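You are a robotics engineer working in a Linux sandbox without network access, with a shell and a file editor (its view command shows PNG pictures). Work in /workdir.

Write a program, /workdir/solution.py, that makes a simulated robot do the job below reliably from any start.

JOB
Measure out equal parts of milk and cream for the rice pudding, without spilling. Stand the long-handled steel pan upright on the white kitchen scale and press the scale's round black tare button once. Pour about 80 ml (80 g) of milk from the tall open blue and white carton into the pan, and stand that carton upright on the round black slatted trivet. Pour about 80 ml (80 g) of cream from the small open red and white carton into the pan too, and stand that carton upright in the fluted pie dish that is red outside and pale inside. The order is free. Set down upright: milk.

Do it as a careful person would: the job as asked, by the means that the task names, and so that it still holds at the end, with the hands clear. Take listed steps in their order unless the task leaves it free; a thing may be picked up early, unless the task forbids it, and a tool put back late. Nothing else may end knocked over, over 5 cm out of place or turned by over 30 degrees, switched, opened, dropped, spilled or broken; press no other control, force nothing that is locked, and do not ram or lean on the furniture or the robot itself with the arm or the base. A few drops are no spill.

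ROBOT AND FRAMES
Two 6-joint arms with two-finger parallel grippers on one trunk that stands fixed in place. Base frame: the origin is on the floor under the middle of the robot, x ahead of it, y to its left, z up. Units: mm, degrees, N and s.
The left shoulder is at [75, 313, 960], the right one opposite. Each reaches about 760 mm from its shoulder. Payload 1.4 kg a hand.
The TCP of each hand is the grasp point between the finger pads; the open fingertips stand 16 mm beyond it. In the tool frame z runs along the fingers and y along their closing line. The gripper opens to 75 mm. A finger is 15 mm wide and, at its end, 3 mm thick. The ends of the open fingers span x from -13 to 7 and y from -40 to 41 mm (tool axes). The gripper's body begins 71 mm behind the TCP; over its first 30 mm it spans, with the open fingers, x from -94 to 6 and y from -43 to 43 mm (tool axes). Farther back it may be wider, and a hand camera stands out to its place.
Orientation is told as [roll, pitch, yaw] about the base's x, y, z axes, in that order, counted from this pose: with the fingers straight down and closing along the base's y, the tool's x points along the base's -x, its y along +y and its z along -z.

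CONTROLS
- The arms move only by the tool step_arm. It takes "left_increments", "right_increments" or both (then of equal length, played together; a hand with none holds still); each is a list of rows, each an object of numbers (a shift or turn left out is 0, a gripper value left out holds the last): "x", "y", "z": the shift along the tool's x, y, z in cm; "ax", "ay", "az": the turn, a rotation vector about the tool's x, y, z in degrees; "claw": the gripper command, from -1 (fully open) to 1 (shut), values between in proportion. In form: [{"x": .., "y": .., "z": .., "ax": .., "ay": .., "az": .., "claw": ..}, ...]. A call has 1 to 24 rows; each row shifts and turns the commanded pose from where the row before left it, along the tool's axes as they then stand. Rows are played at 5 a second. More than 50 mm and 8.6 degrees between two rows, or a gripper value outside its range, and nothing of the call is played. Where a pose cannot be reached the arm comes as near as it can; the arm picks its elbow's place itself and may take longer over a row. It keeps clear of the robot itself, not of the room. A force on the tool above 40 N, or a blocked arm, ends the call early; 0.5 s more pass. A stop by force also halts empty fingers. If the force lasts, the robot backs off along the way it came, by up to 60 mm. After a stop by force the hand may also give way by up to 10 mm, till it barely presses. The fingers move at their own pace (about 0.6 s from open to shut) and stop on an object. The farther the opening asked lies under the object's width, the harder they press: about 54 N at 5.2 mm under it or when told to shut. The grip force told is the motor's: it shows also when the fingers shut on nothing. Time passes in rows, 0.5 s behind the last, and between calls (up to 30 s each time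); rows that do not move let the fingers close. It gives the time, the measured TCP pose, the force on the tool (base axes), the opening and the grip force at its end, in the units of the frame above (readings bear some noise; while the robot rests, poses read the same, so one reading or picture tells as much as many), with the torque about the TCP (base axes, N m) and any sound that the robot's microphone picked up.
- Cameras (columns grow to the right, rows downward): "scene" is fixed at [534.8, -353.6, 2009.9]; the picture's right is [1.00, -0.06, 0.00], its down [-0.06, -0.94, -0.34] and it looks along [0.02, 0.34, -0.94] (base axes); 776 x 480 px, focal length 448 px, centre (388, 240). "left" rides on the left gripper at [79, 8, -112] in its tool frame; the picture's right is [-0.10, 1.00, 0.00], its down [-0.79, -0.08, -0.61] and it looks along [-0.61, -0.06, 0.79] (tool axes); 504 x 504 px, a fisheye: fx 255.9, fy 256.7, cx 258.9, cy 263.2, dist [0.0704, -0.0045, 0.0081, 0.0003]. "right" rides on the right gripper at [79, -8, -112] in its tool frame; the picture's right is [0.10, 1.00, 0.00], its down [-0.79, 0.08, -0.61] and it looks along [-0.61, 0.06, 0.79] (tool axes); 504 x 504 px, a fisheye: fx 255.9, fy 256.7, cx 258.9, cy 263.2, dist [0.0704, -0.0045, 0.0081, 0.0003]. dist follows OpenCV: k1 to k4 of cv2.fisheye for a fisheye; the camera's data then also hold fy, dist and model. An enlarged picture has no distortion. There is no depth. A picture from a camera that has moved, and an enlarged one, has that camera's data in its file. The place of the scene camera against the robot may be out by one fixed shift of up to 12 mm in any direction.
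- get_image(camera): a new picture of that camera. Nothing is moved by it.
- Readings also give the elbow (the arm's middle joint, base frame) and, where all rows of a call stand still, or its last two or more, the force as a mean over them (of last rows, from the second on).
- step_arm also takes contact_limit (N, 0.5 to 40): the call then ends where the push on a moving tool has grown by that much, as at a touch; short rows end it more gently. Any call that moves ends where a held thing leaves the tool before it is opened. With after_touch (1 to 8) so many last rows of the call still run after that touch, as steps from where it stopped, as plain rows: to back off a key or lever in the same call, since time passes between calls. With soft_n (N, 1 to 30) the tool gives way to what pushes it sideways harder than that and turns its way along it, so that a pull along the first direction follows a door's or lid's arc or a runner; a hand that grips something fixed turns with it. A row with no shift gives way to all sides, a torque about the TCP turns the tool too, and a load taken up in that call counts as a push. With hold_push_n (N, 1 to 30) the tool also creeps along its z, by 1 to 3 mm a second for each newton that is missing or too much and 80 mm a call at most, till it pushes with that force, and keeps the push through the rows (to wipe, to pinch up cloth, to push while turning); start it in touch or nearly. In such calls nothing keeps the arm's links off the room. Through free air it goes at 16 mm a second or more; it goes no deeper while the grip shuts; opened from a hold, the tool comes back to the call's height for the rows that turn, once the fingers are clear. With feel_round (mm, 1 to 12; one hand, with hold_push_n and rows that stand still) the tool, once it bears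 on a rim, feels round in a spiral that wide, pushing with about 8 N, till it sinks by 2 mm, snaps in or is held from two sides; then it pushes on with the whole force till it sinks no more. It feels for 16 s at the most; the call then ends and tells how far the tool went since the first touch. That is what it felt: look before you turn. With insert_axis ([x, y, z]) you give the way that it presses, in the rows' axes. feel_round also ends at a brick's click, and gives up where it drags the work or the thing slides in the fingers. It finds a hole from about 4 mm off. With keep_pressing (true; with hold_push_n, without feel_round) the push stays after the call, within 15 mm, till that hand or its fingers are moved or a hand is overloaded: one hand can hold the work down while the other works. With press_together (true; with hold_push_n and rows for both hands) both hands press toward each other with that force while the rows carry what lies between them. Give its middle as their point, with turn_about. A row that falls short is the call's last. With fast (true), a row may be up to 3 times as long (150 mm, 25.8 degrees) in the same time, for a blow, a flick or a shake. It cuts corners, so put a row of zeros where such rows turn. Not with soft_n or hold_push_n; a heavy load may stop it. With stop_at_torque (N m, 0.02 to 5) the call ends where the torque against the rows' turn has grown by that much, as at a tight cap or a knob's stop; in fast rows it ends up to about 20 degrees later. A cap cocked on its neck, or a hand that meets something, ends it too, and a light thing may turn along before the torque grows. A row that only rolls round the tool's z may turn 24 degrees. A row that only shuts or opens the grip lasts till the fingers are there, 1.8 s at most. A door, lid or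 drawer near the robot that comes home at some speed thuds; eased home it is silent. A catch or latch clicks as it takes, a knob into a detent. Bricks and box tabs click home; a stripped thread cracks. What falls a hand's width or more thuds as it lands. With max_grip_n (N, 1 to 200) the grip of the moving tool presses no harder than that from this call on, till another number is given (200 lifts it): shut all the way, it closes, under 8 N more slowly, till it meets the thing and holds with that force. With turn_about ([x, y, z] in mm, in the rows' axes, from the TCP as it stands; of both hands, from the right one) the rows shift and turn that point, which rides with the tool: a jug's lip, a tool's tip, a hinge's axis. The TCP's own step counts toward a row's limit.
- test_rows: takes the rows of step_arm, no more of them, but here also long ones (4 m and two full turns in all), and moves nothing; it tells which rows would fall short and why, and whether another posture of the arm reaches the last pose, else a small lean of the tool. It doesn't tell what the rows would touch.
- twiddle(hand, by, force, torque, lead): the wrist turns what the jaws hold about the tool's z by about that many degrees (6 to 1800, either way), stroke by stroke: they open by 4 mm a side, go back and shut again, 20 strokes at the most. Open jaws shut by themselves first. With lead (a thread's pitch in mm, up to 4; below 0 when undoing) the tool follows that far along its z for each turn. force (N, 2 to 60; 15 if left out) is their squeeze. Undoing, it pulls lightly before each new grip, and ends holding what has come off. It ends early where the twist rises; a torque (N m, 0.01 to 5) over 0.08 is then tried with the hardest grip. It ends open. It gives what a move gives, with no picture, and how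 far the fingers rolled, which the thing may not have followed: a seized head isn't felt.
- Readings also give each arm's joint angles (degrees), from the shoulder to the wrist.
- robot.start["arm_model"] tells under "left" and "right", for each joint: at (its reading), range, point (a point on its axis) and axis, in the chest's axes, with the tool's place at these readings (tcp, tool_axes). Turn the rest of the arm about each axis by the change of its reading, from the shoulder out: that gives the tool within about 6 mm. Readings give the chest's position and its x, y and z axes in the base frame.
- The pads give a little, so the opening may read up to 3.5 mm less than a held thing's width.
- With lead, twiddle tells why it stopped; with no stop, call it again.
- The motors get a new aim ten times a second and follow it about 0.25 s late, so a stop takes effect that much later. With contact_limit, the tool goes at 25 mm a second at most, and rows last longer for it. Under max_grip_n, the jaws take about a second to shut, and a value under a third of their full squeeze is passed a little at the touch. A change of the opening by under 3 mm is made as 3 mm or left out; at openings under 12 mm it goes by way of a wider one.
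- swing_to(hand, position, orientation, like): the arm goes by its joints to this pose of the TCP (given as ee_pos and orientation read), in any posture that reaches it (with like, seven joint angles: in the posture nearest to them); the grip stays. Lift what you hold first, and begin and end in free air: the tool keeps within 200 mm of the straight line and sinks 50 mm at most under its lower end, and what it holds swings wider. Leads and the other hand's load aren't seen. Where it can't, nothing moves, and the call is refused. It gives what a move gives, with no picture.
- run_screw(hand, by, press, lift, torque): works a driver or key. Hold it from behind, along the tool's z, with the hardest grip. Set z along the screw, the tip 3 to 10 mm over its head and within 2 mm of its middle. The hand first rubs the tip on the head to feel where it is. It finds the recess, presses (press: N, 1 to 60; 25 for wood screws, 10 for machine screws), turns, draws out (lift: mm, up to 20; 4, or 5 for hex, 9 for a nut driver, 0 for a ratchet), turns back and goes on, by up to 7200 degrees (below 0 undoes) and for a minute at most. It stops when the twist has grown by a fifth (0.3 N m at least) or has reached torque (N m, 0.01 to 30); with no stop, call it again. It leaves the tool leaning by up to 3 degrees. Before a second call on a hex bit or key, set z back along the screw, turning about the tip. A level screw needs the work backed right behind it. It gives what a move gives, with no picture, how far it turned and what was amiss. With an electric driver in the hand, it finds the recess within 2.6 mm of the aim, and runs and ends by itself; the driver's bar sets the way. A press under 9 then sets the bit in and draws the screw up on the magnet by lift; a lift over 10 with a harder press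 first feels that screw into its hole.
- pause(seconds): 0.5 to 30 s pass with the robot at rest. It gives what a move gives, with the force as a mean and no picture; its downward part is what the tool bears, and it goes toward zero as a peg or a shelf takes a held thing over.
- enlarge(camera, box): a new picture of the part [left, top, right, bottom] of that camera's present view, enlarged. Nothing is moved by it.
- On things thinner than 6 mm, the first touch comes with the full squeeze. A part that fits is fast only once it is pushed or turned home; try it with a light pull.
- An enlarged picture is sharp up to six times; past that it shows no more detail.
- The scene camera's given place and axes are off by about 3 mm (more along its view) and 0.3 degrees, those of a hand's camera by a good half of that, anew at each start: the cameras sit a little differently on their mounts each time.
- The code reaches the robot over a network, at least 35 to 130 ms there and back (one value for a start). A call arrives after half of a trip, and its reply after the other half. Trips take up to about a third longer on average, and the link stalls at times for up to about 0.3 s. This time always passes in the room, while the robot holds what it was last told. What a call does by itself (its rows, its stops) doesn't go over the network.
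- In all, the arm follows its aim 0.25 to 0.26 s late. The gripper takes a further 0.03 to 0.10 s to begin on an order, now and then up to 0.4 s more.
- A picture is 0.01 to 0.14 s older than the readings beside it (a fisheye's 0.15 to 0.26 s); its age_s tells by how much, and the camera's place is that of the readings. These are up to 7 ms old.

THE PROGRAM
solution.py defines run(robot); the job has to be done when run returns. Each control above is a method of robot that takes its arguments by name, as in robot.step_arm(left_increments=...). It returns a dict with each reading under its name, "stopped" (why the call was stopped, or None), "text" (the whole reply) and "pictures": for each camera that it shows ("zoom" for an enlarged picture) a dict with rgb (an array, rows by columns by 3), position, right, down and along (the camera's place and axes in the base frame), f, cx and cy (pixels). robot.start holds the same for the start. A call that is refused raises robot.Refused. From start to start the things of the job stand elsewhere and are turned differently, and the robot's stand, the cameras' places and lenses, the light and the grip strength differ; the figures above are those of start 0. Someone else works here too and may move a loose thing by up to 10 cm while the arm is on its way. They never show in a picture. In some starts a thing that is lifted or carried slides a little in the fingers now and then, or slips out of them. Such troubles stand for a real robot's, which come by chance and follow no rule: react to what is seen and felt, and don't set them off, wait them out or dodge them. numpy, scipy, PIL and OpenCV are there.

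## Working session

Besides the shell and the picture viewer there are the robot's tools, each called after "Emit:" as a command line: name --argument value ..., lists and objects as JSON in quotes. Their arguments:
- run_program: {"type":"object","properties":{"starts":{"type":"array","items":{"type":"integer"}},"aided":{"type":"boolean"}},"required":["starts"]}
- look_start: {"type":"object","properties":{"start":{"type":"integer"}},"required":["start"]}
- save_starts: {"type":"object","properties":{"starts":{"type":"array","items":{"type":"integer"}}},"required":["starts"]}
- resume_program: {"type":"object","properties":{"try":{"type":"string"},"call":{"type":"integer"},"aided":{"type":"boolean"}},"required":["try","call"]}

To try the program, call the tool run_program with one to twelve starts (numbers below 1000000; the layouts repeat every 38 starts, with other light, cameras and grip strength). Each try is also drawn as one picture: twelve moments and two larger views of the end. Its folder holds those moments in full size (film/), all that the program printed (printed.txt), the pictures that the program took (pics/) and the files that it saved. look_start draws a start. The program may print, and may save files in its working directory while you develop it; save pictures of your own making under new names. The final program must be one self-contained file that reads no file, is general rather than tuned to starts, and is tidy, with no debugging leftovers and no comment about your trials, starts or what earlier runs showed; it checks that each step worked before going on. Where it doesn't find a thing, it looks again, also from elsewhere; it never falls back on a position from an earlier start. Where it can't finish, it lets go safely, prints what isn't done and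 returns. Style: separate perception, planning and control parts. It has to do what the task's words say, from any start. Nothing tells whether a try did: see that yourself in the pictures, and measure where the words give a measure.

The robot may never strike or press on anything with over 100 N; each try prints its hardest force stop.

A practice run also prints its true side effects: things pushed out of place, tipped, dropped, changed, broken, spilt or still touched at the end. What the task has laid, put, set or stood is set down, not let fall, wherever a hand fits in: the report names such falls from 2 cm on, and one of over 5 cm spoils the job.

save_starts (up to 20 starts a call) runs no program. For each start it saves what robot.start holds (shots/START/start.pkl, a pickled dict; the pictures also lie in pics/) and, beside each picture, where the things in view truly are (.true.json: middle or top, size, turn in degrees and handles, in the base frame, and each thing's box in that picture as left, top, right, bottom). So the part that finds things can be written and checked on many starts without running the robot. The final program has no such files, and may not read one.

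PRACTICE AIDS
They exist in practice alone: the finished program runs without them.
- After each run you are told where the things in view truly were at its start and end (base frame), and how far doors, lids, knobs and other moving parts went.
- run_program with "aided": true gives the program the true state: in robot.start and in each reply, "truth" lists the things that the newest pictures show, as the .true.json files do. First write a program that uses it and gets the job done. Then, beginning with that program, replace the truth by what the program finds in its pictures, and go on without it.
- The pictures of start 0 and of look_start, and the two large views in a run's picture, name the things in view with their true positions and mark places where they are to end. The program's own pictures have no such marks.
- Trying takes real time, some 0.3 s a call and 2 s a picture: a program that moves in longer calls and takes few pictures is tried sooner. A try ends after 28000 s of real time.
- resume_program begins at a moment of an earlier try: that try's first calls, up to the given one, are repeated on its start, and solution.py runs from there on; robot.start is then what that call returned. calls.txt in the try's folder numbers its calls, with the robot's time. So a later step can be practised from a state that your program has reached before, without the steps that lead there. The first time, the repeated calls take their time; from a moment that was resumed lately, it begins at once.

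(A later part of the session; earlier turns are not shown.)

```bash
cd /workdir; cat src/c_perception.py
```

```text
# ---------------------------------------------------------------------------
# Perception
# ---------------------------------------------------------------------------

def camera_pose(picture):
    pose = shift(*picture["position"])
    axes = np.array([picture["right"], picture["down"], picture["along"]]).T
    pose[:3, :3] = Rotation.from_matrix(axes).as_matrix()
    return pose


def sample(image, pixels):
    """Image values at an array of pixels."""
    flat = pixels.reshape(-1, 2).astype(np.float32)
    grid = np.resize(flat, (len(flat) // 512 + 1, 512, 2))
    values = cv2.remap(image, grid, None, cv2.INTER_LINEAR)
    return values.reshape(grid.shape[0] * 512, -1)[:len(flat)].reshape(pixels.shape[:-1] + image.shape[2:])


def ramp(value, low, high):
    return np.clip((value - low) / (high - low), 0.0, 1.0)


def ink(grey, size):
    """The share of light that is taken by dark things narrower than size."""
    return 1.0 - grey / (cv2.morphologyEx(grey, cv2.MORPH_CLOSE, np.ones((size, size))) + 1.0)


class View:
    """A picture of a hand camera, with the joint readings and openings of both arms."""

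    def __init__(self, side, picture, joints, gaps):
        self.side, self.joints, self.gaps = side, joints, gaps
        self.mount = inverse(arm_frames(side, joints[side])[-1]) @ camera_pose(picture)
        self.rgb = np.asarray(picture["rgb"], np.uint8)
        self.focus = np.array([picture["f"], picture.get("fy", picture["f"])])
        self.centre = np.array([picture["cx"], picture["cy"]]) - 0.5
        self.fisheye = picture.get("dist")
        self._maps = {}

    def _stretch(self, angle):
        return np.polyval([*self.fisheye[::-1], 1.0], angle * angle)

    def pixels(self, points):
        """Pixels of points in the camera's frame."""
        if self.fisheye is None:
            return points[..., :2] / np.maximum(points[..., 2:], 1.0) * self.focus + self.centre
        radius = np.hypot(points[..., 0], points[..., 1]) + 1e-9
        angle = np.minimum(np.arctan2(radius, points[..., 2]), 1.6)
        return points[..., :2] * (angle * self._stretch(angle) / radius)[..., None] * self.focus + self.centre

    def rays(self, pixels):
        """Directions of a fisheye's pixels in the camera's frame."""
        flat = (pixels - self.centre) / self.focus
        angle = radius = length(flat) + 1e-9
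        for _ in range(6):
            angle = radius / self._stretch(angle)
        return np.c_[flat * (np.sin(angle) / radius)[:, None], np.cos(angle)]

    def layer(self, name):
        """A map over the picture: "smooth", "clear", "edges", "striped", "spot" or a colour."""
        if name not in self._maps:
            if " or " in name:
                self._maps[name] = np.maximum(*map(self.layer, name.split(" or ")))
            else:
                makers = {"smooth": self._smooth, "clear": self._clear, "edges": self._edges,
                          "striped": self._striped, "spot": self._spot}
                self._maps[name] = makers[name]() if name in makers else self._colour(name)
        return self._maps[name]

    def _smooth(self):
        return 4.0 * (cv2.GaussianBlur(np.float32(self.rgb), (0, 0), 0.7) + 8.0) ** 0.75

    def _clear(self):
        """Where neither the gripper nor the lens's border is in the way."""
        hidden = np.zeros(self.rgb.shape[:2], np.uint8)
        inner = self.gaps[self.side] / 2
        finger = np.array([(8, inner - 1, 17), (-14, inner - 1, 17), (8, inner + 4, 17), (8, inner - 1, -70),
                           (-94, inner - 1, -70), (8, inner + 26, -66), (-60, inner + 26, -66)], float)
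        body = np.array(list(itertools.product((-94, 8), (-60, 0, 60), (-60, -101, -140))), float)
        for part in (finger, finger * (1, -1, 1), body):
            outline = self.pixels(carry(inverse(self.mount), part)).clip(-4000, 4000)
            cv2.fillConvexPoly(hidden, cv2.convexHull(outline.astype(np.int32)), 1)
        hidden[[0, -1]] = hidden[:, [0, -1]] = 1
        if self.fisheye is not None:
            rows, columns = np.indices(hidden.shape)
            hidden[np.hypot(columns - self.centre[0], rows - self.centre[1]) > 1.15 * self.focus[0]] = 1
        return 1.0 - cv2.dilate(hidden, np.ones((7, 7), np.uint8)).astype(np.float32)

    def _edges(self):
        """Edge directions as doubled angles, so that clutter averages out."""
        smooth = cv2.GaussianBlur(self.layer("smooth"), (0, 0), 0.7)
        dx, dy = cv2.Sobel(smooth, -1, 1, 0) / 8, cv2.Sobel(smooth, -1, 0, 1) / 8
        xx, yy, xy = (dx * dx).mean(2), (dy * dy).mean(2), (dx * dy).mean(2)
        field = np.dstack([xx - yy, 2 * xy]) / (xx + yy + 25.0)[..., None]
        return cv2.GaussianBlur(field, (0, 0), 1.2)

    def _striped(self):
        return ramp(length(cv2.GaussianBlur(self.layer("edges"), (0, 0), 2.0)), 0.1, 0.3)

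    def _spot(self):
        return ink(cv2.GaussianBlur(self.rgb.mean(2, np.float32), (0, 0), 1.0), 25)

    def _colour(self, name):
        red, green, blue = np.moveaxis(cv2.GaussianBlur(np.float32(self.rgb), (0, 0), 1.0) + 8.0, 2, 0)
        if name == "red":
            return ramp(red / np.maximum(green, blue), 2.0, 2.7) * ramp(red, 45.0, 70.0)
        if name == "blue":
            return ramp(blue / red, 1.3, 1.8) * ramp(blue, 35.0, 55.0)
        if name == "pale":
            return ramp(green, 70.0, 120.0) * ramp(green / red, 0.55, 0.7)
        neutral = ramp(-red / green, -1.4, -1.22)
        return neutral * ramp(-green, -220.0, -140.0) if name == "grey" else neutral


class World:
    """Estimates of the arms' errors and of the things' poses, with their covariance.

    An arm has six joint offsets, a shift of its base and an error of its
    camera's mount. A thing has a pose: in the base frame, or in the frame of
    the tool that holds it.
    """

    ARM_SPREAD = [0.7, 0.7, 0.7, 4.0, 2.0, 3.0, 20.0, 6.0, 5.0, 1.5, 1.5, 1.5, 0.17, 0.17, 0.17]
    ARM_DRIFT = [0.08, 0.1, 0.1, 0.18, 0.14, 0.14] + [0.0] * 9
    RESTING = [8.0, 8.0, 0.3, 0.1, 0.1, 5.0]
    GRIPPED = [5.0, 2.5, 5.0, 3.0, 6.0, 3.0]

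    def __init__(self):
        self.slots = {side: np.arange(15) + 15 * k for k, side in enumerate(SIDES)}
        self.slots.update({name: np.arange(6) + 30 + 6 * k for k, name in enumerate(MODELS)})
        self.mean = np.zeros(30 + 6 * len(MODELS))
        self.covariance = np.diag(np.square(self.ARM_SPREAD * 2 + self.RESTING * len(MODELS)))
        self.anchor, self.holder = {}, {}

    def part(self, name, state=None):
        return (self.mean if state is None else state)[self.slots[name]]

    def frames(self, side, joints, state=None):
        """The true frames of an arm at the given readings."""
        error = self.part(side, state)
        return [shift(*error[6:9]) @ frame for frame in arm_frames(side, joints + error[:6])]

    def tool(self, side, joints, state=None):
        return self.frames(side, joints, state)[-1]

    def joints(self, side, tool):
        """The readings at which the tool truly has the given poses."""
        error = self.part(side)
        return arm_joints(side, shift(*-error[6:9]) @ tool) - error[:6]

    def camera(self, view, state=None):
        error = to_pose(self.part(view.side, state)[9:])
        return self.tool(view.side, view.joints[view.side], state) @ error @ view.mount

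    def pose(self, name, state=None):
        """A thing's pose in the base frame, or in the tool's frame if it is held."""
        error = to_pose(self.part(name, state))
        pose = error @ self.anchor[name]
        if name not in self.holder:
            pose[:3, 3] = self.anchor[name][:3, 3] + error[:3, 3]
        return pose

    def frame(self, name, view, state=None):
        """The frame in which a thing's pose is given, at the time of a view."""
        side = self.holder.get(name)
        return self.tool(side, view.joints[side], state) if side else np.eye(4)

    def placed(self, name, view, state=None):
        """A thing's pose in the base frame at the time of a view."""
        return self.frame(name, view, state) @ self.pose(name, state)

    def seen(self, name, view, state=None):
        """A thing's pose in the frame of a view's camera."""
        return inverse(self.camera(view, state)) @ self.placed(name, view, state)

    def resting(self):
        return [name for name in self.anchor if name not in self.holder]

    def covered(self, name):
        """Whether another thing stands on this one."""
        feet = [self.pose(thing)[None, :3, 3] - 3.0 * UP for thing in self.resting()]
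        return any(MODELS[name].distance(self.pose(name), foot)[0] < 0.0 for foot in feet)

    def copy(self):
        twin = World()
        twin.adopt(self)
        return twin

    def adopt(self, twin):
        self.mean, self.covariance = twin.mean.copy(), twin.covariance.copy()
        self.anchor, self.holder = dict(twin.anchor), dict(twin.holder)

    def put(self, name, pose, holder=None):
        """Start a new estimate of a thing's pose."""
        slot = self.slots[name]
        self.anchor[name], self.mean[slot] = pose, 0.0
        self.covariance[slot] = self.covariance[:, slot] = 0.0
        self.covariance[slot, slot] = np.square(self.GRIPPED if holder else self.RESTING)
        self.holder.pop(name, None)
        if holder:
            self.holder[name] = holder

    def drift(self):
        """Allow for the arms' errors changing with posture and load, and for things shifting."""
        for name, slot in self.slots.items():
            spread = self.ARM_DRIFT if name in SIDES else self.GRIPPED if name in self.holder else self.RESTING
            self.covariance[slot, slot] += np.square(spread) * (1.0 if name in SIDES else 0.05)

    def slope(self, function, state, slots):
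        """Value of a function of the state, and its slope in the given entries."""
        value = function(state)
        steps = 0.01 * np.eye(len(state))[slots]
        return value, np.stack([function(state + step) - value for step in steps], -1) / 0.01

    def refine(self, state, measures):
        """One robust Gauss-Newton step; measures are (slots, slope, error, weight)."""
        information = np.linalg.inv(self.covariance)
        pull = information @ (self.mean - state)
        for slots, slope, error, weight in measures:
            information[np.ix_(slots, slots)] += slope.T @ (slope * weight[:, None])
            pull[slots] += slope.T @ (weight * error)
        covariance = np.linalg.inv(information)
        return state + covariance @ pull, (covariance + covariance.T) / 2


def features(view):
    """The rays to the distinct spots of a picture, and the words that describe them."""
    grey = (16.0 * np.sqrt(view.rgb.mean(2))).clip(0, 255).astype(np.uint8)
    sift = cv2.SIFT_create(1200, contrastThreshold=0.015)
    spots, words = sift.detectAndCompute(grey, view.layer("clear").astype(np.uint8))
    if len(spots) < 3:
        return np.zeros((3, 3)), np.zeros((3, 128))
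    return view.rays(np.array([spot.pt for spot in spots]) - 0.25), np.sqrt(words / (words.sum(1)[:, None] + 1e-6))


def match(first, second):
    """Pairs of rays to the same features in two pictures."""
    unlike = 1.0 - first[1] @ second[1].T
    best, nearest = unlike.argmin(1), np.partition(unlike, 1, axis=1)
    good = (unlike.argmin(0)[best] == np.arange(len(best))) & (nearest[:, 0] < 0.6 * nearest[:, 1])
    return np.stack([first[0][good], second[0][best[good]]], 1)


def sight_fingers(world, views):
    """Correct a camera's place by how far to the side the inner edges of the open fingers show in its pictures."""
    view, shifts = views[0], np.arange(-6.0, 6.0, 0.1)
    half = view.gaps[view.side] / 2 + 0.6
    edges = np.array([FINGER_EDGE + (0.0, y, 0.0) for y in (-half, half)])
    pixels = view.pixels(carry(inverse(view.mount) @ shift(y=shifts[:, None]), edges))
    scores = sum(sample(view.layer("edges"), pixels)[..., 0].mean(-1) for view in views).clip(0.01) ** 8
    aside, slots = np.mean(shifts @ scores / scores.sum(0)), world.slots[view.side][9:]
    _, slope = world.slope(lambda state: carry(to_pose(state[slots]), FINGER_EDGE).mean(0)[1:2], world.mean, slots)
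    world.mean, world.covariance = world.refine(world.mean, [(slots, slope, np.array([-aside]), np.array([25.0]))])


def calibrate(world, views):
    """Find the arms' errors from the condition that rays to one feature meet.

    What is left over at each view is put down to a small turn of its camera.
    """
    for side in SIDES:
        sight_fingers(world, [view for view in views if view.side == side])
    found = [features(view) for view in views]
    pairs = {(i, j): match(found[i], found[j]) for i, j in itertools.combinations(range(len(views)), 2)}
    pairs = {key: rays for key, rays in pairs.items() if len(rays) >= 10}
    if not pairs:
        raise Trouble("the hand cameras show too little to calibrate the arms")
    numbers, rays = np.repeat(list(pairs), [len(rays) for rays in pairs.values()], 0), np.vstack(list(pairs.values()))

    def misses(state, turns=np.eye(4)):
        cameras = (np.array([world.camera(view, state) for view in views]) @ turns)[numbers]
        directions = np.einsum("nkij,nkj->nki", cameras[..., :3, :3], rays)
        normals = np.cross((cameras[:, 0] - cameras[:, 1])[:, None, :3, 3], directions)
        volume = np.sum(normals[:, 0] * directions[:, 1], 1)
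        return volume / np.sqrt(np.sum(normals ** 2, (1, 2)) + 1.0) * views[0].focus[0]

    def small_turns(angles):
        return turn("x", angles[0::3]) @ turn("y", angles[1::3]) @ turn("z", angles[2::3])

    state, slots = world.mean, np.arange(30)
    for width in (25, 20, 15, 10, 7, 5, 3, 2, 1.5, 1, 1, 1, 0.7, 0.7, 0.7):
        miss, slope = world.slope(misses, state, slots)
        weight = 0.15 / (width + miss ** 2 / width) ** 2
        state, covariance = world.refine(state, [(slots, slope, -miss, weight)])
    world.mean, world.covariance = state, covariance
    angles = least_squares(lambda angles: np.r_[misses(state, small_turns(angles)), 3.0 * angles],
                           np.zeros(3 * len(views)), loss="cauchy", f_scale=0.7, max_nfev=12).x
    for view, correction in zip(views, small_turns(angles)):
        view.mount = view.mount @ correction


def outline(edges, seen, view):
    """Pixels and normals of edge points for poses in a camera's frame, and which of them show."""
    eye = -np.einsum("...ji,...j->...i", seen[..., :3, :3], seen[..., :3, 3])[..., None, :] - edges[:, :3]
    shown = (np.sum(eye * edges[:, 6:9], -1) > 0) != (np.sum(eye * edges[:, 9:12], -1) > 0)
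    pixels = view.pixels(carry(seen, edges[:, :3]))
    along = view.pixels(carry(seen, edges[:, :3] + edges[:, 3:6])) - pixels
    normals = along[..., ::-1] * (1, -1) / (length(along)[..., None] + 1e-9)
    return pixels, normals, shown & (sample(view.layer("clear"), pixels) > 0.5)


def edge_score(world, name, edges, poses, views, points=64):
    """How well edges in the pictures run along edges of a thing, for each pose."""
    edges = edges[::max(1, len(edges) // points)]
    total, count = 0.0, 6.0 * len(views)
    for view in views:
        pixels, normals, shown = outline(edges, inverse(world.camera(view)) @ world.frame(name, view) @ poses, view)
        field, (x, y) = sample(view.layer("edges"), pixels), np.moveaxis(normals, -1, 0)
        total += np.sum(shown * (field[..., 0] * (x * x - y * y) + field[..., 1] * 2 * x * y), -1)
        count += shown.sum(-1)
    return np.maximum(total / count, 0.0)


def colour_score(world, patches, poses, views):
    """How well the colours in the pictures suit a model's patches, for each pose."""
    score = np.ones(len(poses))
    for colour, points, share in patches:
        total, count = 0.0, 0.1 * len(points) * len(views)
        for view in views:
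            pixels = view.pixels(carry(inverse(world.camera(view)) @ poses, points))
            clear = sample(view.layer("clear"), pixels)
            total += np.sum(clear * sample(view.layer(colour), pixels), -1)
            count += clear.sum(-1)
        score *= np.minimum(total / count / share, 1.0)
    return score


def grid(centre, reach, step, yaws=(0.0,)):
    """Upright poses around a place."""
    x, y, yaw = table(*[centre[k] + np.arange(-reach[k], reach[k] + 1, step) for k in (0, 1)], yaws)
    return shift(x, y, centre[2]) @ turn("z", yaw)


def search(world, name, views, centre, reach):
    """Upright poses within reach of a place that suit the pictures, the best first."""
    model = MODELS[name]

    def marks(poses):
        return colour_score(world, [(*model.mark, 1.0)], poses, views) if model.mark else np.zeros(len(poses))

    poses = grid(centre, reach, 7.0)
    for rival in set(world.resting()) - {name}:
        if abs(world.pose(rival)[2, 3] - centre[2]) < 4.0:
            inside = MODELS[rival].distance(world.pose(rival), poses[:, :3, 3] + 9.0 * UP) < 15.0
            poses = poses[~inside | inside.all()]
    scores = colour_score(world, model.patches, poses, views)
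    if model.rims is not None:
        likely = scores >= 0.3 * scores.max()
        poses = poses[likely]
        scores = scores[likely] * edge_score(world, name, model.rims, poses, views, 24)
    found, wide = [], 6.0 if model.rims is not None else 30.0
    for _ in range(5):
        pose = poses[scores.argmax()]
        scores = scores * (length(poses[:, :2, 3] - pose[:2, 3]) > 35.0 + wide)
        for span, step, turns in ((wide, 6.0, np.arange(0.0, model.symmetry or 1.0, 8.0)),
                                  (6.0, 2.0, np.arange(-6.0, 6.1, 2.0) if model.symmetry else np.zeros(1))):
            near = grid(pose[:3, 3], (span, span), step, heading(pose[:3, 0]) + turns)
            fits = edge_score(world, name, model.edges, near, views, 64 if model.rims is None else 200)
            pose = near[(fits * (1.0 + 0.3 * marks(near))).argmax()]
        twins = pose @ turn("z", np.arange(0.0, 360.0, model.symmetry or 360.0))
        found.append((fits.max() * colour_score(world, model.patches, pose[None], views)[0], twins[marks(twins).argmax()]))
    found.sort(key=lambda entry: -entry[0])
    return [pose for score, pose in found if score >= 0.6 * found[0][0]]


SLIDES, SLIDE_SPREAD = np.arange(0.0, 70.0, 3.0), np.array([20.0, 1.0, 10.0, 1.0, 2.0, 1.0])


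def nudge(world, name, views):
    """The pose near a thing's present one whose outline suits the pictures best."""
    model, pose, steps = MODELS[name], world.pose(name), np.arange(-6.0, 7.0)
    if name in world.holder:
        x, z, pitch = table(3.0 * steps, 2.0 * steps, 3.0 * steps)
        poses = shift(x, 0.0, z) @ turn("y", pitch) @ pose
        if name in CARTONS:
            poses = np.vstack([poses, (poses[abs(pitch) + abs(x) + abs(z) < 7.0, None] @ shift(z=-SLIDES)).reshape(-1, 4, 4)])
    else:
        poses = grid(pose[:3, 3], (12.0, 12.0), 2.0, heading(pose[:3, 0]) + (3.0 * steps if model.symmetry else 0.0))
    return poses[edge_score(world, name, model.edges, poses, views, 100).argmax()]


def in_sight(world, name, view, points):
    """Which points of a thing are hidden neither by any of the things nor by the other arm."""
    far = other(view.side)
    rays = between(carry(world.placed(name, view), points), world.camera(view)[:3, 3], np.linspace(0.01, 0.9, 30))
    gaps = ball_distance(rays, arm_balls(world.frames(far, view.joints[far]), view.gaps[far]))
    for thing in world.anchor:
        gaps = np.minimum(gaps, MODELS[thing].distance(world.placed(thing, view), rays) + 11.0 * (thing == name))
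    return gaps.min(0) > 0.0


def face_score(world, name, views):
    """How far the part of a thing's face that is in sight shows its colour."""
    colour, points, share = MODELS[name].face
    values = [share] * 4
    for view in views:
        pixels = view.pixels(carry(world.seen(name, view), points))
        shown = in_sight(world, name, view, points + 8.0 * UP) & (sample(view.layer("clear"), pixels) > 0.5)
        values += list(sample(view.layer(colour), pixels)[shown])
    return min(np.mean(values) / share, 1.0)


def measure_edges(view, pixels, normals, radius):
    """Distance along each normal to the strongest edge nearby that lies square to it, and its strength."""
    offsets, aside = np.arange(-radius - 1.0, radius + 1.1, 0.5), normals[:, None, ::-1] * (0.5, -0.5)
    spots = pixels[:, None] + offsets[:, None] * normals[:, None]
    left, profile, right = (sample(view.layer("smooth"), spots + side * aside) for side in (-1, 0, 1))
    change, offsets = length(profile[:, 2:] - profile[:, :-2]), offsets[1:-1]
    peak = length(right - left)[:, 1:-1] < 0.35 * change + 0.5
    peak[:, 1:-1] &= (change[:, 1:-1] >= change[:, :-2]) & (change[:, 1:-1] >= change[:, 2:])
    peak[:, [0, -1]] = False
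    worth = peak * np.sqrt(change) * np.exp(-0.5 * (offsets / radius) ** 2)
    best, rows = worth.argmax(1).clip(1, len(offsets) - 2), np.arange(len(pixels))
    before, top, after = (change[rows, best + k] for k in (-1, 0, 1))
    fraction = np.clip(0.25 * (after - before) / np.maximum(2 * top - before - after, 1e-3), -0.25, 0.25)
    return offsets[best] + fraction, top * peak[rows, best]


FEW_POINTS, GOOD_FIT, FAIR_FIT, POOR_FIT = 20.0, 0.8, 0.66, 0.5


class Fit(collections.namedtuple("Fit", "world count quality")):
    """A corrected world, the number of distinct outline points in view and their quality, about 1 for a true pose."""

    def evidence(self):
        return self.count * (self.quality - POOR_FIT)


def align(world, name, views):
    """Fit a thing's outline to the pictures."""
    model, fitted, edges = MODELS[name], world.copy(), MODELS[name].edges
    sights = [np.repeat(in_sight(world, name, view, edges[::3, :3]), 3)[:len(edges)] for view in views]
    for radius in (15, 11) * (name in world.holder) + (7, 5, 4, 3, 3, 2, 2):
        measures, count, hits = [], 0.0, 0.0
        for view, sight in zip(views, sights):
            pixels, normals, shown = outline(edges, fitted.seen(name, view), view)
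            shown &= sight
            if shown.sum() < 6:
                continue
            points, pixels, normals = edges[shown, :3], pixels[shown], normals[shown]
            error, strength = measure_edges(view, pixels, normals, radius)
            owners = {view.side, name, world.holder.get(name, name)}
            slots = np.sort(np.concatenate([world.slots[owner] for owner in owners]))
            seen, motion = world.slope(lambda state: world.seen(name, view, state), fitted.mean, slots)
            gradient = np.stack([np.sum((view.pixels(carry(seen, points) + step) - pixels) * normals, 1)
                                 for step in 0.01 * np.eye(3)], 1) / 0.01
            slope = np.einsum("ni,ijk,nj->nk", gradient, motion[:3], np.c_[points, np.ones(len(points))])
            distinct = 1.0 / np.exp(-cdist(pixels, pixels, "sqeuclidean") / 6.0).sum(1)
            weight = distinct * ramp(strength, 4.0, 25.0) / (1.0 + (2.0 * error / radius) ** 2) ** 2
            measures.append((slots, slope, error, weight * min(1.0, 25.0 / distinct.sum())))
            count, hits = count + distinct.sum(), hits + distinct @ ((abs(error) < 1.3) & (strength > 5.0))
        fitted.mean, fitted.covariance = world.refine(fitted.mean, measures)
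    quality = hits / max(count, 1.0) / model.crispness
    return Fit(fitted, count, quality * face_score(fitted, name, views) if model.face else quality)


def best_fit(world, name, views, poses):
    """The best of the fits that begin at the given poses."""
    fits = []
    for pose in poses:
        trial = world.copy()
        trial.put(name, pose, world.holder.get(name))
        fits.append(align(trial, name, views))
    return max(fits, key=Fit.evidence)


def detect(world, name, views, enough=FAIR_FIT):
    """Look for a thing around its last place and all over the counter; tells whether it is found."""
    poses = search(world, name, views, (600.0, 0.0, COUNTER), (320.0, 560.0))
    if name in world.anchor:
        poses += [world.pose(name), *search(world, name, views, world.pose(name)[:3, 3], (126.0, 126.0))]
    fit = best_fit(world, name, views, poses)
    found = fit.quality > enough and fit.count > 3.0 * FEW_POINTS
    if found:
        world.adopt(fit.world)
    return found


def track(world, name, views):
    """Follow a known thing, which may have been moved or have slid.

    Gives True if it is seen, False if its place is in plain view and empty, and else None.
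    """
    model, pose, fit = MODELS[name], world.pose(name), align(world, name, views)
    if fit.count < FEW_POINTS * (3.0 if world.covered(name) else 1.0):
        return None
    doubtful, bar = fit.quality < GOOD_FIT, fit.evidence()
    near = best_fit(world, name, views, [nudge(world, name, views)]) if doubtful or name in world.holder else fit
    if near.quality > GOOD_FIT and near.evidence() > max(bar, 8.0) + 3.0 + 0.05 * near.count:
        fit, bar = near, near.evidence()
    if doubtful and name not in world.holder:
        poses, period = np.array(search(world, name, views, pose[:3, 3], (126.0, 126.0))), model.symmetry or 1.0
        twists = period * np.round(heading((inverse(pose) @ poses)[:, :3, 0]) / period)
        far = best_fit(world, name, views, poses @ turn("z", -twists))
        twist = abs(heading((inverse(pose) @ far.world.pose(name))[:3, 0]))
        if far.quality > GOOD_FIT and far.count > 2.0 * FEW_POINTS and far.evidence() > max(bar, 8.0) + 8.0 + twist / 8.0:
            fit = far
    if fit.quality > FAIR_FIT:
        world.adopt(fit.world)
        return True
    return False if fit.evidence() < -16.0 else None


def follow_print(world, name, earlier, view):
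    """Follow a held carton by its print from one picture of its hand to the next; tells whether that worked."""
    model, held, lens = MODELS[name], world.pose(name), view.mount
    rays = match(features(earlier), features(view)) @ lens[:3, :3].T
    points = np.tile(lens[:3, 3], (len(rays), 1))
    for _ in range(20):
        points = points + model.distance(held, points).clip(max=50.0)[:, None] * rays[:, 0]
    printed = (model.distance(held, points) < 0.5) & (abs(points[:, 1] - held[1, 3]) < 0.42 * model.width)
    if printed.sum() < 7:
        return False

    def misses(slide):
        sights = carry(to_pose(slide), points[printed]) - lens[:3, 3]
        return (sights / length(sights)[:, None] - rays[printed, 1]) * view.focus[0]

    def cost(slide, width):
        """The misses, of which none counts for more than width, and how unlikely the slide is."""
        miss = misses(slide)
        return np.r_[(miss / np.hypot(1.0, length(miss) / width)[:, None]).ravel(), slide / SLIDE_SPREAD]

    slide = min(np.outer(-SLIDES, (held[0, 2], 0.0, held[2, 2], 0.0, 0.0, 0.0)), key=lambda slide: length(cost(slide, 12.0)))
    for width in (12.0, 5.0, 2.0):
        slide = least_squares(cost, slide, args=(width,)).x
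    agreed = length(misses(slide)) < 2.0 + 0.04 * length(slide[:3])
    if agreed.sum() < max(6, 0.5 * len(agreed)):
        return False
    world.put(name, to_pose(slide) @ held, view.side)
    return True


def observe(world, earlier, views):
    """Follow the known things from earlier pictures to new ones; gives those that are seen and those that are gone."""
    world.drift()
    signs = {name: True for old, new in zip(earlier, views) for name in CARTONS
             if world.holder.get(name) == new.side and follow_print(world, name, old, new)}
    signs.update({name: track(world, name, views) for name in MODELS if name in set(world.anchor) - set(signs)})
    return {name for name in signs if signs[name]}, [name for name in world.resting() if signs[name] is False]


def differ(first, second, distance, angle):
    """Whether two poses lie farther apart than a distance or an angle."""
    change = to_vector(inverse(first) @ second)
    return length(change[:3]) > distance or length(change[3:]) > angle


def displaced(before, world):
    """The resting things that stand otherwise than they did before."""
    return [name for name in before.resting() if differ(before.pose(name), world.pose(name), 20.0, 20.0)]
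```

```bash
cd /workdir; cat src/f_control.py; cat src/b_models.py
```

```text
# ---------------------------------------------------------------------------
# Control
# ---------------------------------------------------------------------------

FRICTION = np.array([0.2, 0.7, 0.55, 0.35, 0.25, 0.3])
FINGERS_DOWN = turn("y", 180.0)
ROW_TIME, ROWS_PER_CALL = 0.2, 24
FREE_SPEED, CARRY_SPEED, NEAR_SPEED = 190.0, 130.0, 55.0


def eased(count):
    return (1.0 - np.cos(np.pi * np.arange(1, count + 1) / count)) / 2


class Arm:
    """Turns joint aims into rows, making up for the joints' friction and give.

    force is the weight that the tool is to bear, acting at point in its frame.
    """

    def __init__(self, side, reply):
        self.side, self.claw, self.force, self.point = side, -1.0, 0.0, np.zeros(3)
        self.read(reply)
        self.restart(self.joints)

    def read(self, reply):
        roll, pitch, yaw = reply[self.side + "_orientation"]
        attitude = turn("z", yaw) @ turn("y", pitch) @ turn("x", roll) @ FINGERS_DOWN
        self.reading = shift(*reply[self.side + "_ee_pos"]) @ attitude
        self.joints = np.delete(reply[self.side + "_joint angles"], 2)
        self.gap = reply[self.side + "_finger_gap"]

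    def restart(self, aim):
        """Go on from joint angles at which the arm is at rest."""
        self.aim, self.bias, self.sense = aim, np.zeros(6), np.zeros(6)
        self.command = arm_frames(self.side, aim - self.force * give(self.side, aim, self.point))[-1]

    def rows(self, aim):
        """The rows that lead to the next aim."""
        self.sense = np.where(abs(aim - self.aim) > 0.03, np.sign(aim - self.aim), self.sense)
        self.aim, rows = aim, []
        lead = self.bias + self.sense * FRICTION - self.force * give(self.side, aim, self.point)
        goal = arm_frames(self.side, aim + lead)[-1]
        step = to_vector(inverse(self.command) @ goal)
        for left in range(int(max(length(step[:3]) / 47.0, length(step[3:]) / 8.3)) + 1, 0, -1):
            step = to_vector(inverse(self.command) @ goal) / left
            self.command = self.command @ to_pose(step)
            values = (*step[:3] / 10.0, *step[3:], self.claw)
            rows.append(dict(zip(("x", "y", "z", "ax", "ay", "az", "claw"), map(float, values))))
        return rows

    def correct(self, weighing=False):
        """Take up what the joints are off their aim; tells whether there was anything to take up."""
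        error = self.aim - self.joints
        off = abs(error) > 0.16
        self.sense = np.where(off, np.sign(error), self.sense)
        if weighing:
            sag = give(self.side, self.aim, self.point)
            extra = np.clip(-0.8 * (sag / FRICTION) @ (error / FRICTION) / np.sum((sag / FRICTION) ** 2), -1.5, 1.5)
            self.force, error = self.force + extra, error + extra * sag
        self.bias = np.clip(self.bias + 0.85 * off * error, -4.0, 4.0)
        return off.any()


class Body:
    """Moves the arms to true poses, takes the pictures and notices when a load is lost."""

    def __init__(self, robot, world):
        self.robot, self.world, self.time = robot, world, robot.start["time"]
        self.arms = {side: Arm(side, robot.start) for side in SIDES}
        self.lenses = {side: self._view(side, robot.start, side) for side in SIDES}

    def joints(self):
        return {side: arm.joints for side, arm in self.arms.items()}

    def gaps(self):
        return {side: arm.gap for side, arm in self.arms.items()}

    def tool(self, side):
        """The true pose that a tool is aimed at."""
        return self.world.tool(side, self.arms[side].aim)

    def load(self, side):
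        return next(((name, self.world.pose(name)) for name, holder in self.world.holder.items() if holder == side), None)

    def grips_squarely(self, side, name):
        return -3.5 < self.arms[side].gap - MODELS[name].width < 1.8

    def _read(self, reply):
        self.time = reply["time"]
        for arm in self.arms.values():
            arm.read(reply)

    def _send(self, rows):
        count = max(map(len, rows.values()))
        for first in range(0, count, ROWS_PER_CALL):
            reply = self.robot.step_arm(**{side + "_increments": (part + [{}] * count)[first:count][:ROWS_PER_CALL]
                                           for side, part in rows.items()})
            self._read(reply)
            stopped = reply["stopped"] or ("out of reach" in reply["text"] and "it is out of reach")
            self._check_loads()
            if stopped:
                for side in rows:
                    self._settle(side)
                raise Setback(f"a move was stopped: {stopped}")

    def _settle(self, side):
        """Hold an arm where it has got to."""
        with contextlib.suppress(self.robot.Refused):
            self.home(side, self.arms[side].joints)

    def _check_loads(self):
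        for name, side in list(self.world.holder.items()):
            if self.arms[side].gap < MODELS[name].width / 2:
                pose = self.world.tool(side, self.arms[side].joints) @ self.world.pose(name)
                self.world.put(name, upright(pose, COUNTER))
                self.arms[side].force = 0.0
                self._settle(side)
                raise Lost(name)

    def play(self, side, aims):
        self._send({side: [row for aim in aims for row in self.arms[side].rows(aim)]})

    def home(self, side, joints):
        """Move an arm to joint angles by an absolute command, from which the rows then count exactly."""
        self.arms[side].restart(joints)
        tool = self.arms[side].command
        attitude = Rotation.from_matrix((tool @ FINGERS_DOWN)[:3, :3]).as_euler("xyz", degrees=True)
        self._read(self.robot.swing_to(hand=side, position=tool[:3, 3].tolist(), orientation=attitude.tolist(),
                                       like=np.insert(joints, 2, 0.0).tolist()))

    def swing(self, goals):
        """Move both arms by their joints."""
        count = int(max(abs(goals[side] - self.arms[side].aim).max() for side in SIDES) / 3.4) + 3
        self._send({side: [row for aim in between(arm.aim, goals[side], eased(count)) for row in arm.rows(aim)]
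                    for side, arm in self.arms.items()})

    def follow(self, side, tools):
        """Take a tool through true poses, one for each row."""
        aims = self.world.joints(side, tools)
        reached = ((aims > JOINT_MIN - 4.0) & (aims < JOINT_MAX + 3.0)).all(1)
        if not reached[-1]:
            raise Setback(f"a pose is out of the {side} arm's reach")
        self.play(side, aims[reached])

    def go(self, side, tool, speed=NEAR_SPEED):
        """Move a tool straight to a true pose, gently from rest to rest."""
        start, goal = hand_state(self.tool(side)), hand_state(tool)
        joint_way = np.nan_to_num(abs(self.world.joints(side, tool) - self.arms[side].aim)).max()
        count = int(np.pi / 2 * max(span(start, goal) / speed / ROW_TIME, joint_way / 5.5)) + 2
        pieces = -(-count // ROWS_PER_CALL)
        for piece in range(pieces):
            self.follow(side, hand_pose(*between(start, goal, (piece + eased(count // pieces)) / pieces).T))

    def trim(self, side, rounds=2, weighing=False):
        """Bring the joints onto their aim."""
        arm = self.arms[side]
        for _ in range(rounds):
            if arm.correct(weighing):
                self.play(side, [arm.aim] * 2)

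    def bear(self, side, force, rows=4):
        """Change the weight that a tool bears bit by bit; below zero it presses down."""
        arm, steps = self.arms[side], []
        for arm.force in np.linspace(arm.force, force, rows + 1)[1:]:
            steps += arm.rows(arm.aim)
        self._send({side: steps})

    def set_gap(self, side, gap):
        arm = self.arms[side]
        claw = 1.0 - 2.0 * gap / OPENING
        if claw != arm.claw:
            arm.claw = claw
            self.play(side, [arm.aim] * 5)

    def wait(self, seconds):
        self._read(self.robot.pause(seconds=seconds))
        self._check_loads()

    def _view(self, side, reply, picture):
        return View(side, reply["pictures"][picture], self.joints(), self.gaps())

    def views(self):
        """A picture from each hand, taken once the arms are still."""
        for _ in range(5):
            before = self.joints()
            self.wait(0.5)
            if all(abs(joints - before[side]).max() < 0.25 for side, joints in self.joints().items()):
                break
        self.lenses = {side: self._view(side, self.robot.get_image(camera=side), side) for side in SIDES}
        return list(self.lenses.values())

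    def close_up(self, side, point, radius):
        """An enlarged picture of a ball around a point, or None if it lies outside the camera's view."""
        lens = self.lenses[side]
        inside = carry(inverse(self.world.tool(side, self.arms[side].joints) @ lens.mount), point[None])
        if inside[0, 2] < 0.6 * length(inside[0]):
            return None
        half = np.clip(1.2 * radius * lens.focus[0] / length(inside[0]), 42.0, 110.0)
        box = (lens.pixels(inside)[0] + [[-half], [half]]).clip(0, len(lens.rgb)).ravel()
        return self._view(side, self.robot.enlarge(camera=side, box=[int(edge) for edge in box]), "zoom")


class Doser:
    """Tells from the weight poured so far how to tilt a carton next."""

    UNSETTLED = 0.14  # grams that only show once the liquid has come to rest, for each mm of the carton's width

    def __init__(self, model, portion, grams, time):
        self.model, self.goal, self.grams, self.time = model, portion - self.UNSETTLED * model.width, grams, time
        self.first, self.rate, self.flowing = grams, 0.0, False

    def note(self, grams, time):
        self.rate += 0.7 * (max(grams - self.grams, 0.0) / (time - self.time) - self.rate)
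        self.grams, self.time = grams, time
        self.flowing |= abs(grams - self.first) >= 2.0

    def enough(self):
        return self.flowing and self.grams + 0.9 * self.rate >= self.goal

    def surface(self, tilt):
        """The length of the liquid's surface when it is level with the lip."""
        depth = self.model.width if tilt < 90.0 else self.model.width / 2 - self.model.lip[0]
        return min(self.model.height, depth / max(abs(np.cos(np.radians(tilt))), 1e-3))

    def degrees(self, tilt, head):
        """The change of tilt that raises the liquid at the lip by so many mm."""
        return np.degrees(2.0 * head / self.surface(tilt))

    def step(self, tilt):
        if not self.flowing:
            return min(self.degrees(tilt, 2.5 if self.goal - self.grams > 35.0 else 0.8), 3.5)
        wanted = np.clip((self.goal - self.grams) / 3.5, 2.0, 6.0)
        sinking = 1000.0 * wanted / (self.model.width * self.surface(tilt))
        return np.clip(self.degrees(tilt, 0.8 * sinking + 0.2 * (wanted - self.rate)), -3.0, 2.0)

# ---------------------------------------------------------------------------
# Models of the things: each has its origin in the middle of its foot
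# ---------------------------------------------------------------------------

EDGE_STEP = 6.0


def line(start, end, face=UP, next_face=-UP):
    """Edge points as rows of place, tangent and the normals of the two faces."""
    start, end = np.array(start, float), np.array(end, float)
    count = max(2, int(length(end - start) / EDGE_STEP))
    places = start + np.outer((np.arange(count) + 0.5) / count, end - start)
    rest = np.r_[(end - start) / length(end - start), face, next_face]
    return np.c_[places, np.tile(rest, (count, 1))]


def arc(centre, radius, start=0.0, end=360.0, wall=0):
    """A level arc; with wall = 1 or -1 the top or the foot of an outer wall."""
    count = max(3, int(np.radians(end - start) * max(radius, 15.0) / EDGE_STEP))
    angle = np.radians(start + (end - start) * (np.arange(count) + 0.5) / count)
    out = np.c_[np.cos(angle), np.sin(angle), 0 * angle]
    up = np.tile(UP, (count, 1))
    return np.c_[centre + radius * out, np.cross(up, out), up * (wall or 1), out if wall else -up]


def rectangle(centre, depth, width, corner=0.0, wall=0):
    """A level rectangle, with wall as for an arc."""
    parts, half = [], np.array([depth, width, 0.0]) / 2
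    for quarter in range(4):
        out, along = turn("z", 90.0 * quarter)[:3, :2].T
        middle, run = centre + out * half, along * (abs(along) @ half - corner)
        parts.append(line(middle - run, middle + run, UP * (wall or 1), out if wall else -UP))
        if corner:
            parts.append(arc(middle + run - out * corner, corner, 90.0 * quarter, 90.0 * quarter + 90.0, wall))
    return np.vstack(parts)


def rod(start, end, across, depth, sides):
    """The long edges of a round rod, of which two make its outline from any side."""
    start, end = np.array(start, float), np.array(end, float)
    first = np.array([0.0, 1.0, 0.0])
    second = np.cross(end - start, first) / length(end - start)
    angle = np.arange(2 * sides + 1)[:, None] * np.pi / sides
    places = across * np.cos(angle) * first + depth * np.sin(angle) * second
    normals = depth * np.cos(angle) * first + across * np.sin(angle) * second
    return np.vstack([line(start + places[k], end + places[k], normals[k - 1], normals[k + 1])
                      for k in range(1, 2 * sides, 2)])


def lathe(profile):
    """The level edges of a turned body whose profile is given as radii and heights, from its foot up."""
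    profile, parts = np.array(profile, float), []
    runs = np.diff(profile, axis=0)
    for (radius, z), faces in zip(profile[1:], zip(runs, runs[1:])):
        part = arc(z * UP, radius, wall=1)
        parts.append(np.hstack([part[:, :6], *[rise * part[:, 9:] - run * UP for run, rise in faces]]))
    return np.vstack(parts)


def ring(radius, z, count):
    angle = np.linspace(0.0, 2 * np.pi, count, endpoint=False)
    return np.c_[radius * np.cos(angle), radius * np.sin(angle), np.full(count, z)]


def walls(middle, half, rounding):
    """Points on the upright walls of a box with rounded upright edges."""
    half = np.array(half)
    points = np.transpose(table(*[np.linspace(-size, size, int(size / 20.0) + 2) for size in half]))
    points = points[(abs(points[:, :2]) == half[:2]).any(1)]
    core = points[:, :2].clip(rounding - half[:2], half[:2] - rounding)
    out = points[:, :2] - core
    return np.c_[core + out * rounding / (length(out)[:, None] + 1e-9), points[:, 2]] + middle


class Model:
    """What a thing looks like and the room it takes up.

    edges: its outline; solids: boxes with rounded upright edges as (middle, half
    size, rounding); symmetry: the turn after which its outline is the same, 0 for
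    a round thing; crispness: the share of its outline that pictures usually show;
    rims: the part of it that is the same however the thing is turned; patches:
    (colour, points, share of them that show it); mark: (colour, points) that tell
    how it is turned; face: a patch on its surface that bears out a faint outline.
    """

    width = 7.4

    def __init__(self, edges, solids, symmetry, crispness, rims=None, patches=(), mark=None, face=None):
        self.edges, self.solids, self.symmetry, self.crispness = np.vstack(edges), solids, symmetry, crispness
        self.rims, self.patches, self.mark, self.face = rims, patches, mark, face
        self.skin = np.vstack([walls(*solid) for solid in solids])

    def distance(self, pose, points):
        """Distance from points to the thing at a pose, below zero inside it."""
        inside, nearest = carry(inverse(pose), points.reshape(-1, 3)), np.inf
        for middle, half, rounding in self.solids:
            x, y, z = (abs(inside - middle) - half + (rounding, rounding, 0.0)).T
            flat = np.hypot(x.clip(0), y.clip(0)) + np.maximum(x, y).clip(max=0) - rounding
            nearest = np.minimum(nearest, np.hypot(flat.clip(0), z.clip(0)) + np.maximum(flat, z).clip(max=0))
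        return nearest.reshape(points.shape[:-1])


class Carton(Model):
    """An open carton with a short spout in the middle of its flat top."""

    def __init__(self, width, height, colour):
        self.width, self.height = width, height
        self.lip = np.array([10.0, 0.0, height + 13.0])
        edges = [rectangle(0 * UP, width, width, wall=-1), rectangle(height * UP, width, width, wall=1)]
        for quarter in range(4):
            a, b = turn("z", 90.0 * quarter)[:3, :2].T
            edges.append(line((a + b) * width / 2, (a + b) * width / 2 + height * UP, a, b))
        core = np.vstack([ring(0.3 * width, z, 4) for z in np.linspace(0.1, 0.9, 5) * height])
        solids = [(UP * height / 2, (width / 2 + 1, width / 2 + 1, height / 2), 0.0),
                  (UP * (height + 6.5), (12.0, 12.0, 6.5), 12.0)]
        super().__init__(edges, solids, 90.0, 0.76, patches=[(colour + " or pale", core, 1.0), (colour, core, 0.15)])


PAN_RIM, PAN_HEIGHT = 70.0, 72.0
SCALE_TOP, PLATFORM = 18.0, np.array([18.0, 0.0, 18.0])
DISPLAY, BUTTON = np.array([-86.0, 0.0, 18.0]), np.array([-86.0, -55.0, 21.0])
TRIVET_TOP, DISH_FLOOR = 18.0, 7.0
SLATS = np.vstack([ring(radius, TRIVET_TOP, int(radius / 4)) for radius in (25.0, 52.0, 76.0)])
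HANDLE = between(np.array([125.0, 0.0, 66.0]), np.array([200.0, 0.0, 84.0]), np.linspace(0.0, 1.0, 10))
CARTONS = ("milk", "cream")
WEIGHTS = {"pan": 3.8, "milk": 2.0, "cream": 1.8}
MASS_CENTRES = {"pan": np.array([[18.0, 0.0, 38.0]]), "milk": 80.0 * UP[None], "cream": 50.0 * UP[None]}

MODELS = {
    "dish": Model(
        [arc(42.5 * UP, 128.0)], [(22.5 * UP, (130.0, 130.0, 22.5), 130.0)], 0.0, 0.88,
        rims=arc(42.5 * UP, 128.0),
        patches=[("pale", np.vstack([ring(105.0, 43.0, 12), ring(50.0, 43.0, 6)]), 1.0),
                 ("red", ring(110.0, 15.0, 16), 0.1)]),
    "milk": Carton(66.8, 220.5, "blue"),
    "cream": Carton(53.3, 120.5, "red"),
    "scale": Model(
        [rectangle(16.5 * UP, 218.0, 170.0, 17.0, wall=1), rectangle(12.0 * UP, 220.0, 170.0, 17.0, wall=-1),
         rectangle(DISPLAY, 22.0, 60.0), arc(BUTTON - 2.5 * UP, 8.5)],
        [(9.0 * UP, (110.0, 85.0, 9.0), 17.0)], 180.0, 0.9, mark=("spot", ring(4.0, 0.0, 6) + BUTTON),
        patches=[("pale", np.vstack([ring(75.0, SCALE_TOP, 12), ring(35.0, SCALE_TOP, 6)]), 1.0)]),
    "pan": Model(
        [arc(PAN_HEIGHT * UP, PAN_RIM, -60.0, 240.0), rod((105.0, 0.0, 59.0), (205.0, 0.0, 82.0), 14.0, 11.0, 8),
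         rod((78.0, 0.0, 54.0), (103.0, 0.0, 58.5), 11.5, 8.5, 8), rod(5.0 * UP, 60.0 * UP, 65.7, 65.7, 24),
         lathe([(0.0, 0.0), (61.0, 0.0), (64.3, 1.5), (65.7, 5.0), (65.7, 60.0)])],
        [(38.0 * UP, (71.0, 71.0, 38.0), 71.0), ((105.0, 0.0, 60.0), (40.0, 14.0, 18.0), 5.0),
         ((180.0, 0.0, 79.0), (40.0, 17.0, 20.0), 10.0)], 360.0, 0.66,
        rims=arc(PAN_HEIGHT * UP, PAN_RIM), mark=("pale", ring(5.0, 57.0, 6) + (88.0, 0.0, 0.0)),
        face=("neutral", HANDLE, 0.8)),
    "trivet": Model(
        [arc(17.0 * UP, 89.5, wall=1), arc(10.0 * UP, 89.5, wall=-1)],
        [(9.0 * UP, (90.0, 90.0, 9.0), 90.0)], 0.0, 0.7,
        rims=arc(17.0 * UP, 89.5), patches=[("grey", SLATS, 0.9), ("striped", SLATS, 0.6)], face=("grey", SLATS, 0.9)),
}
```

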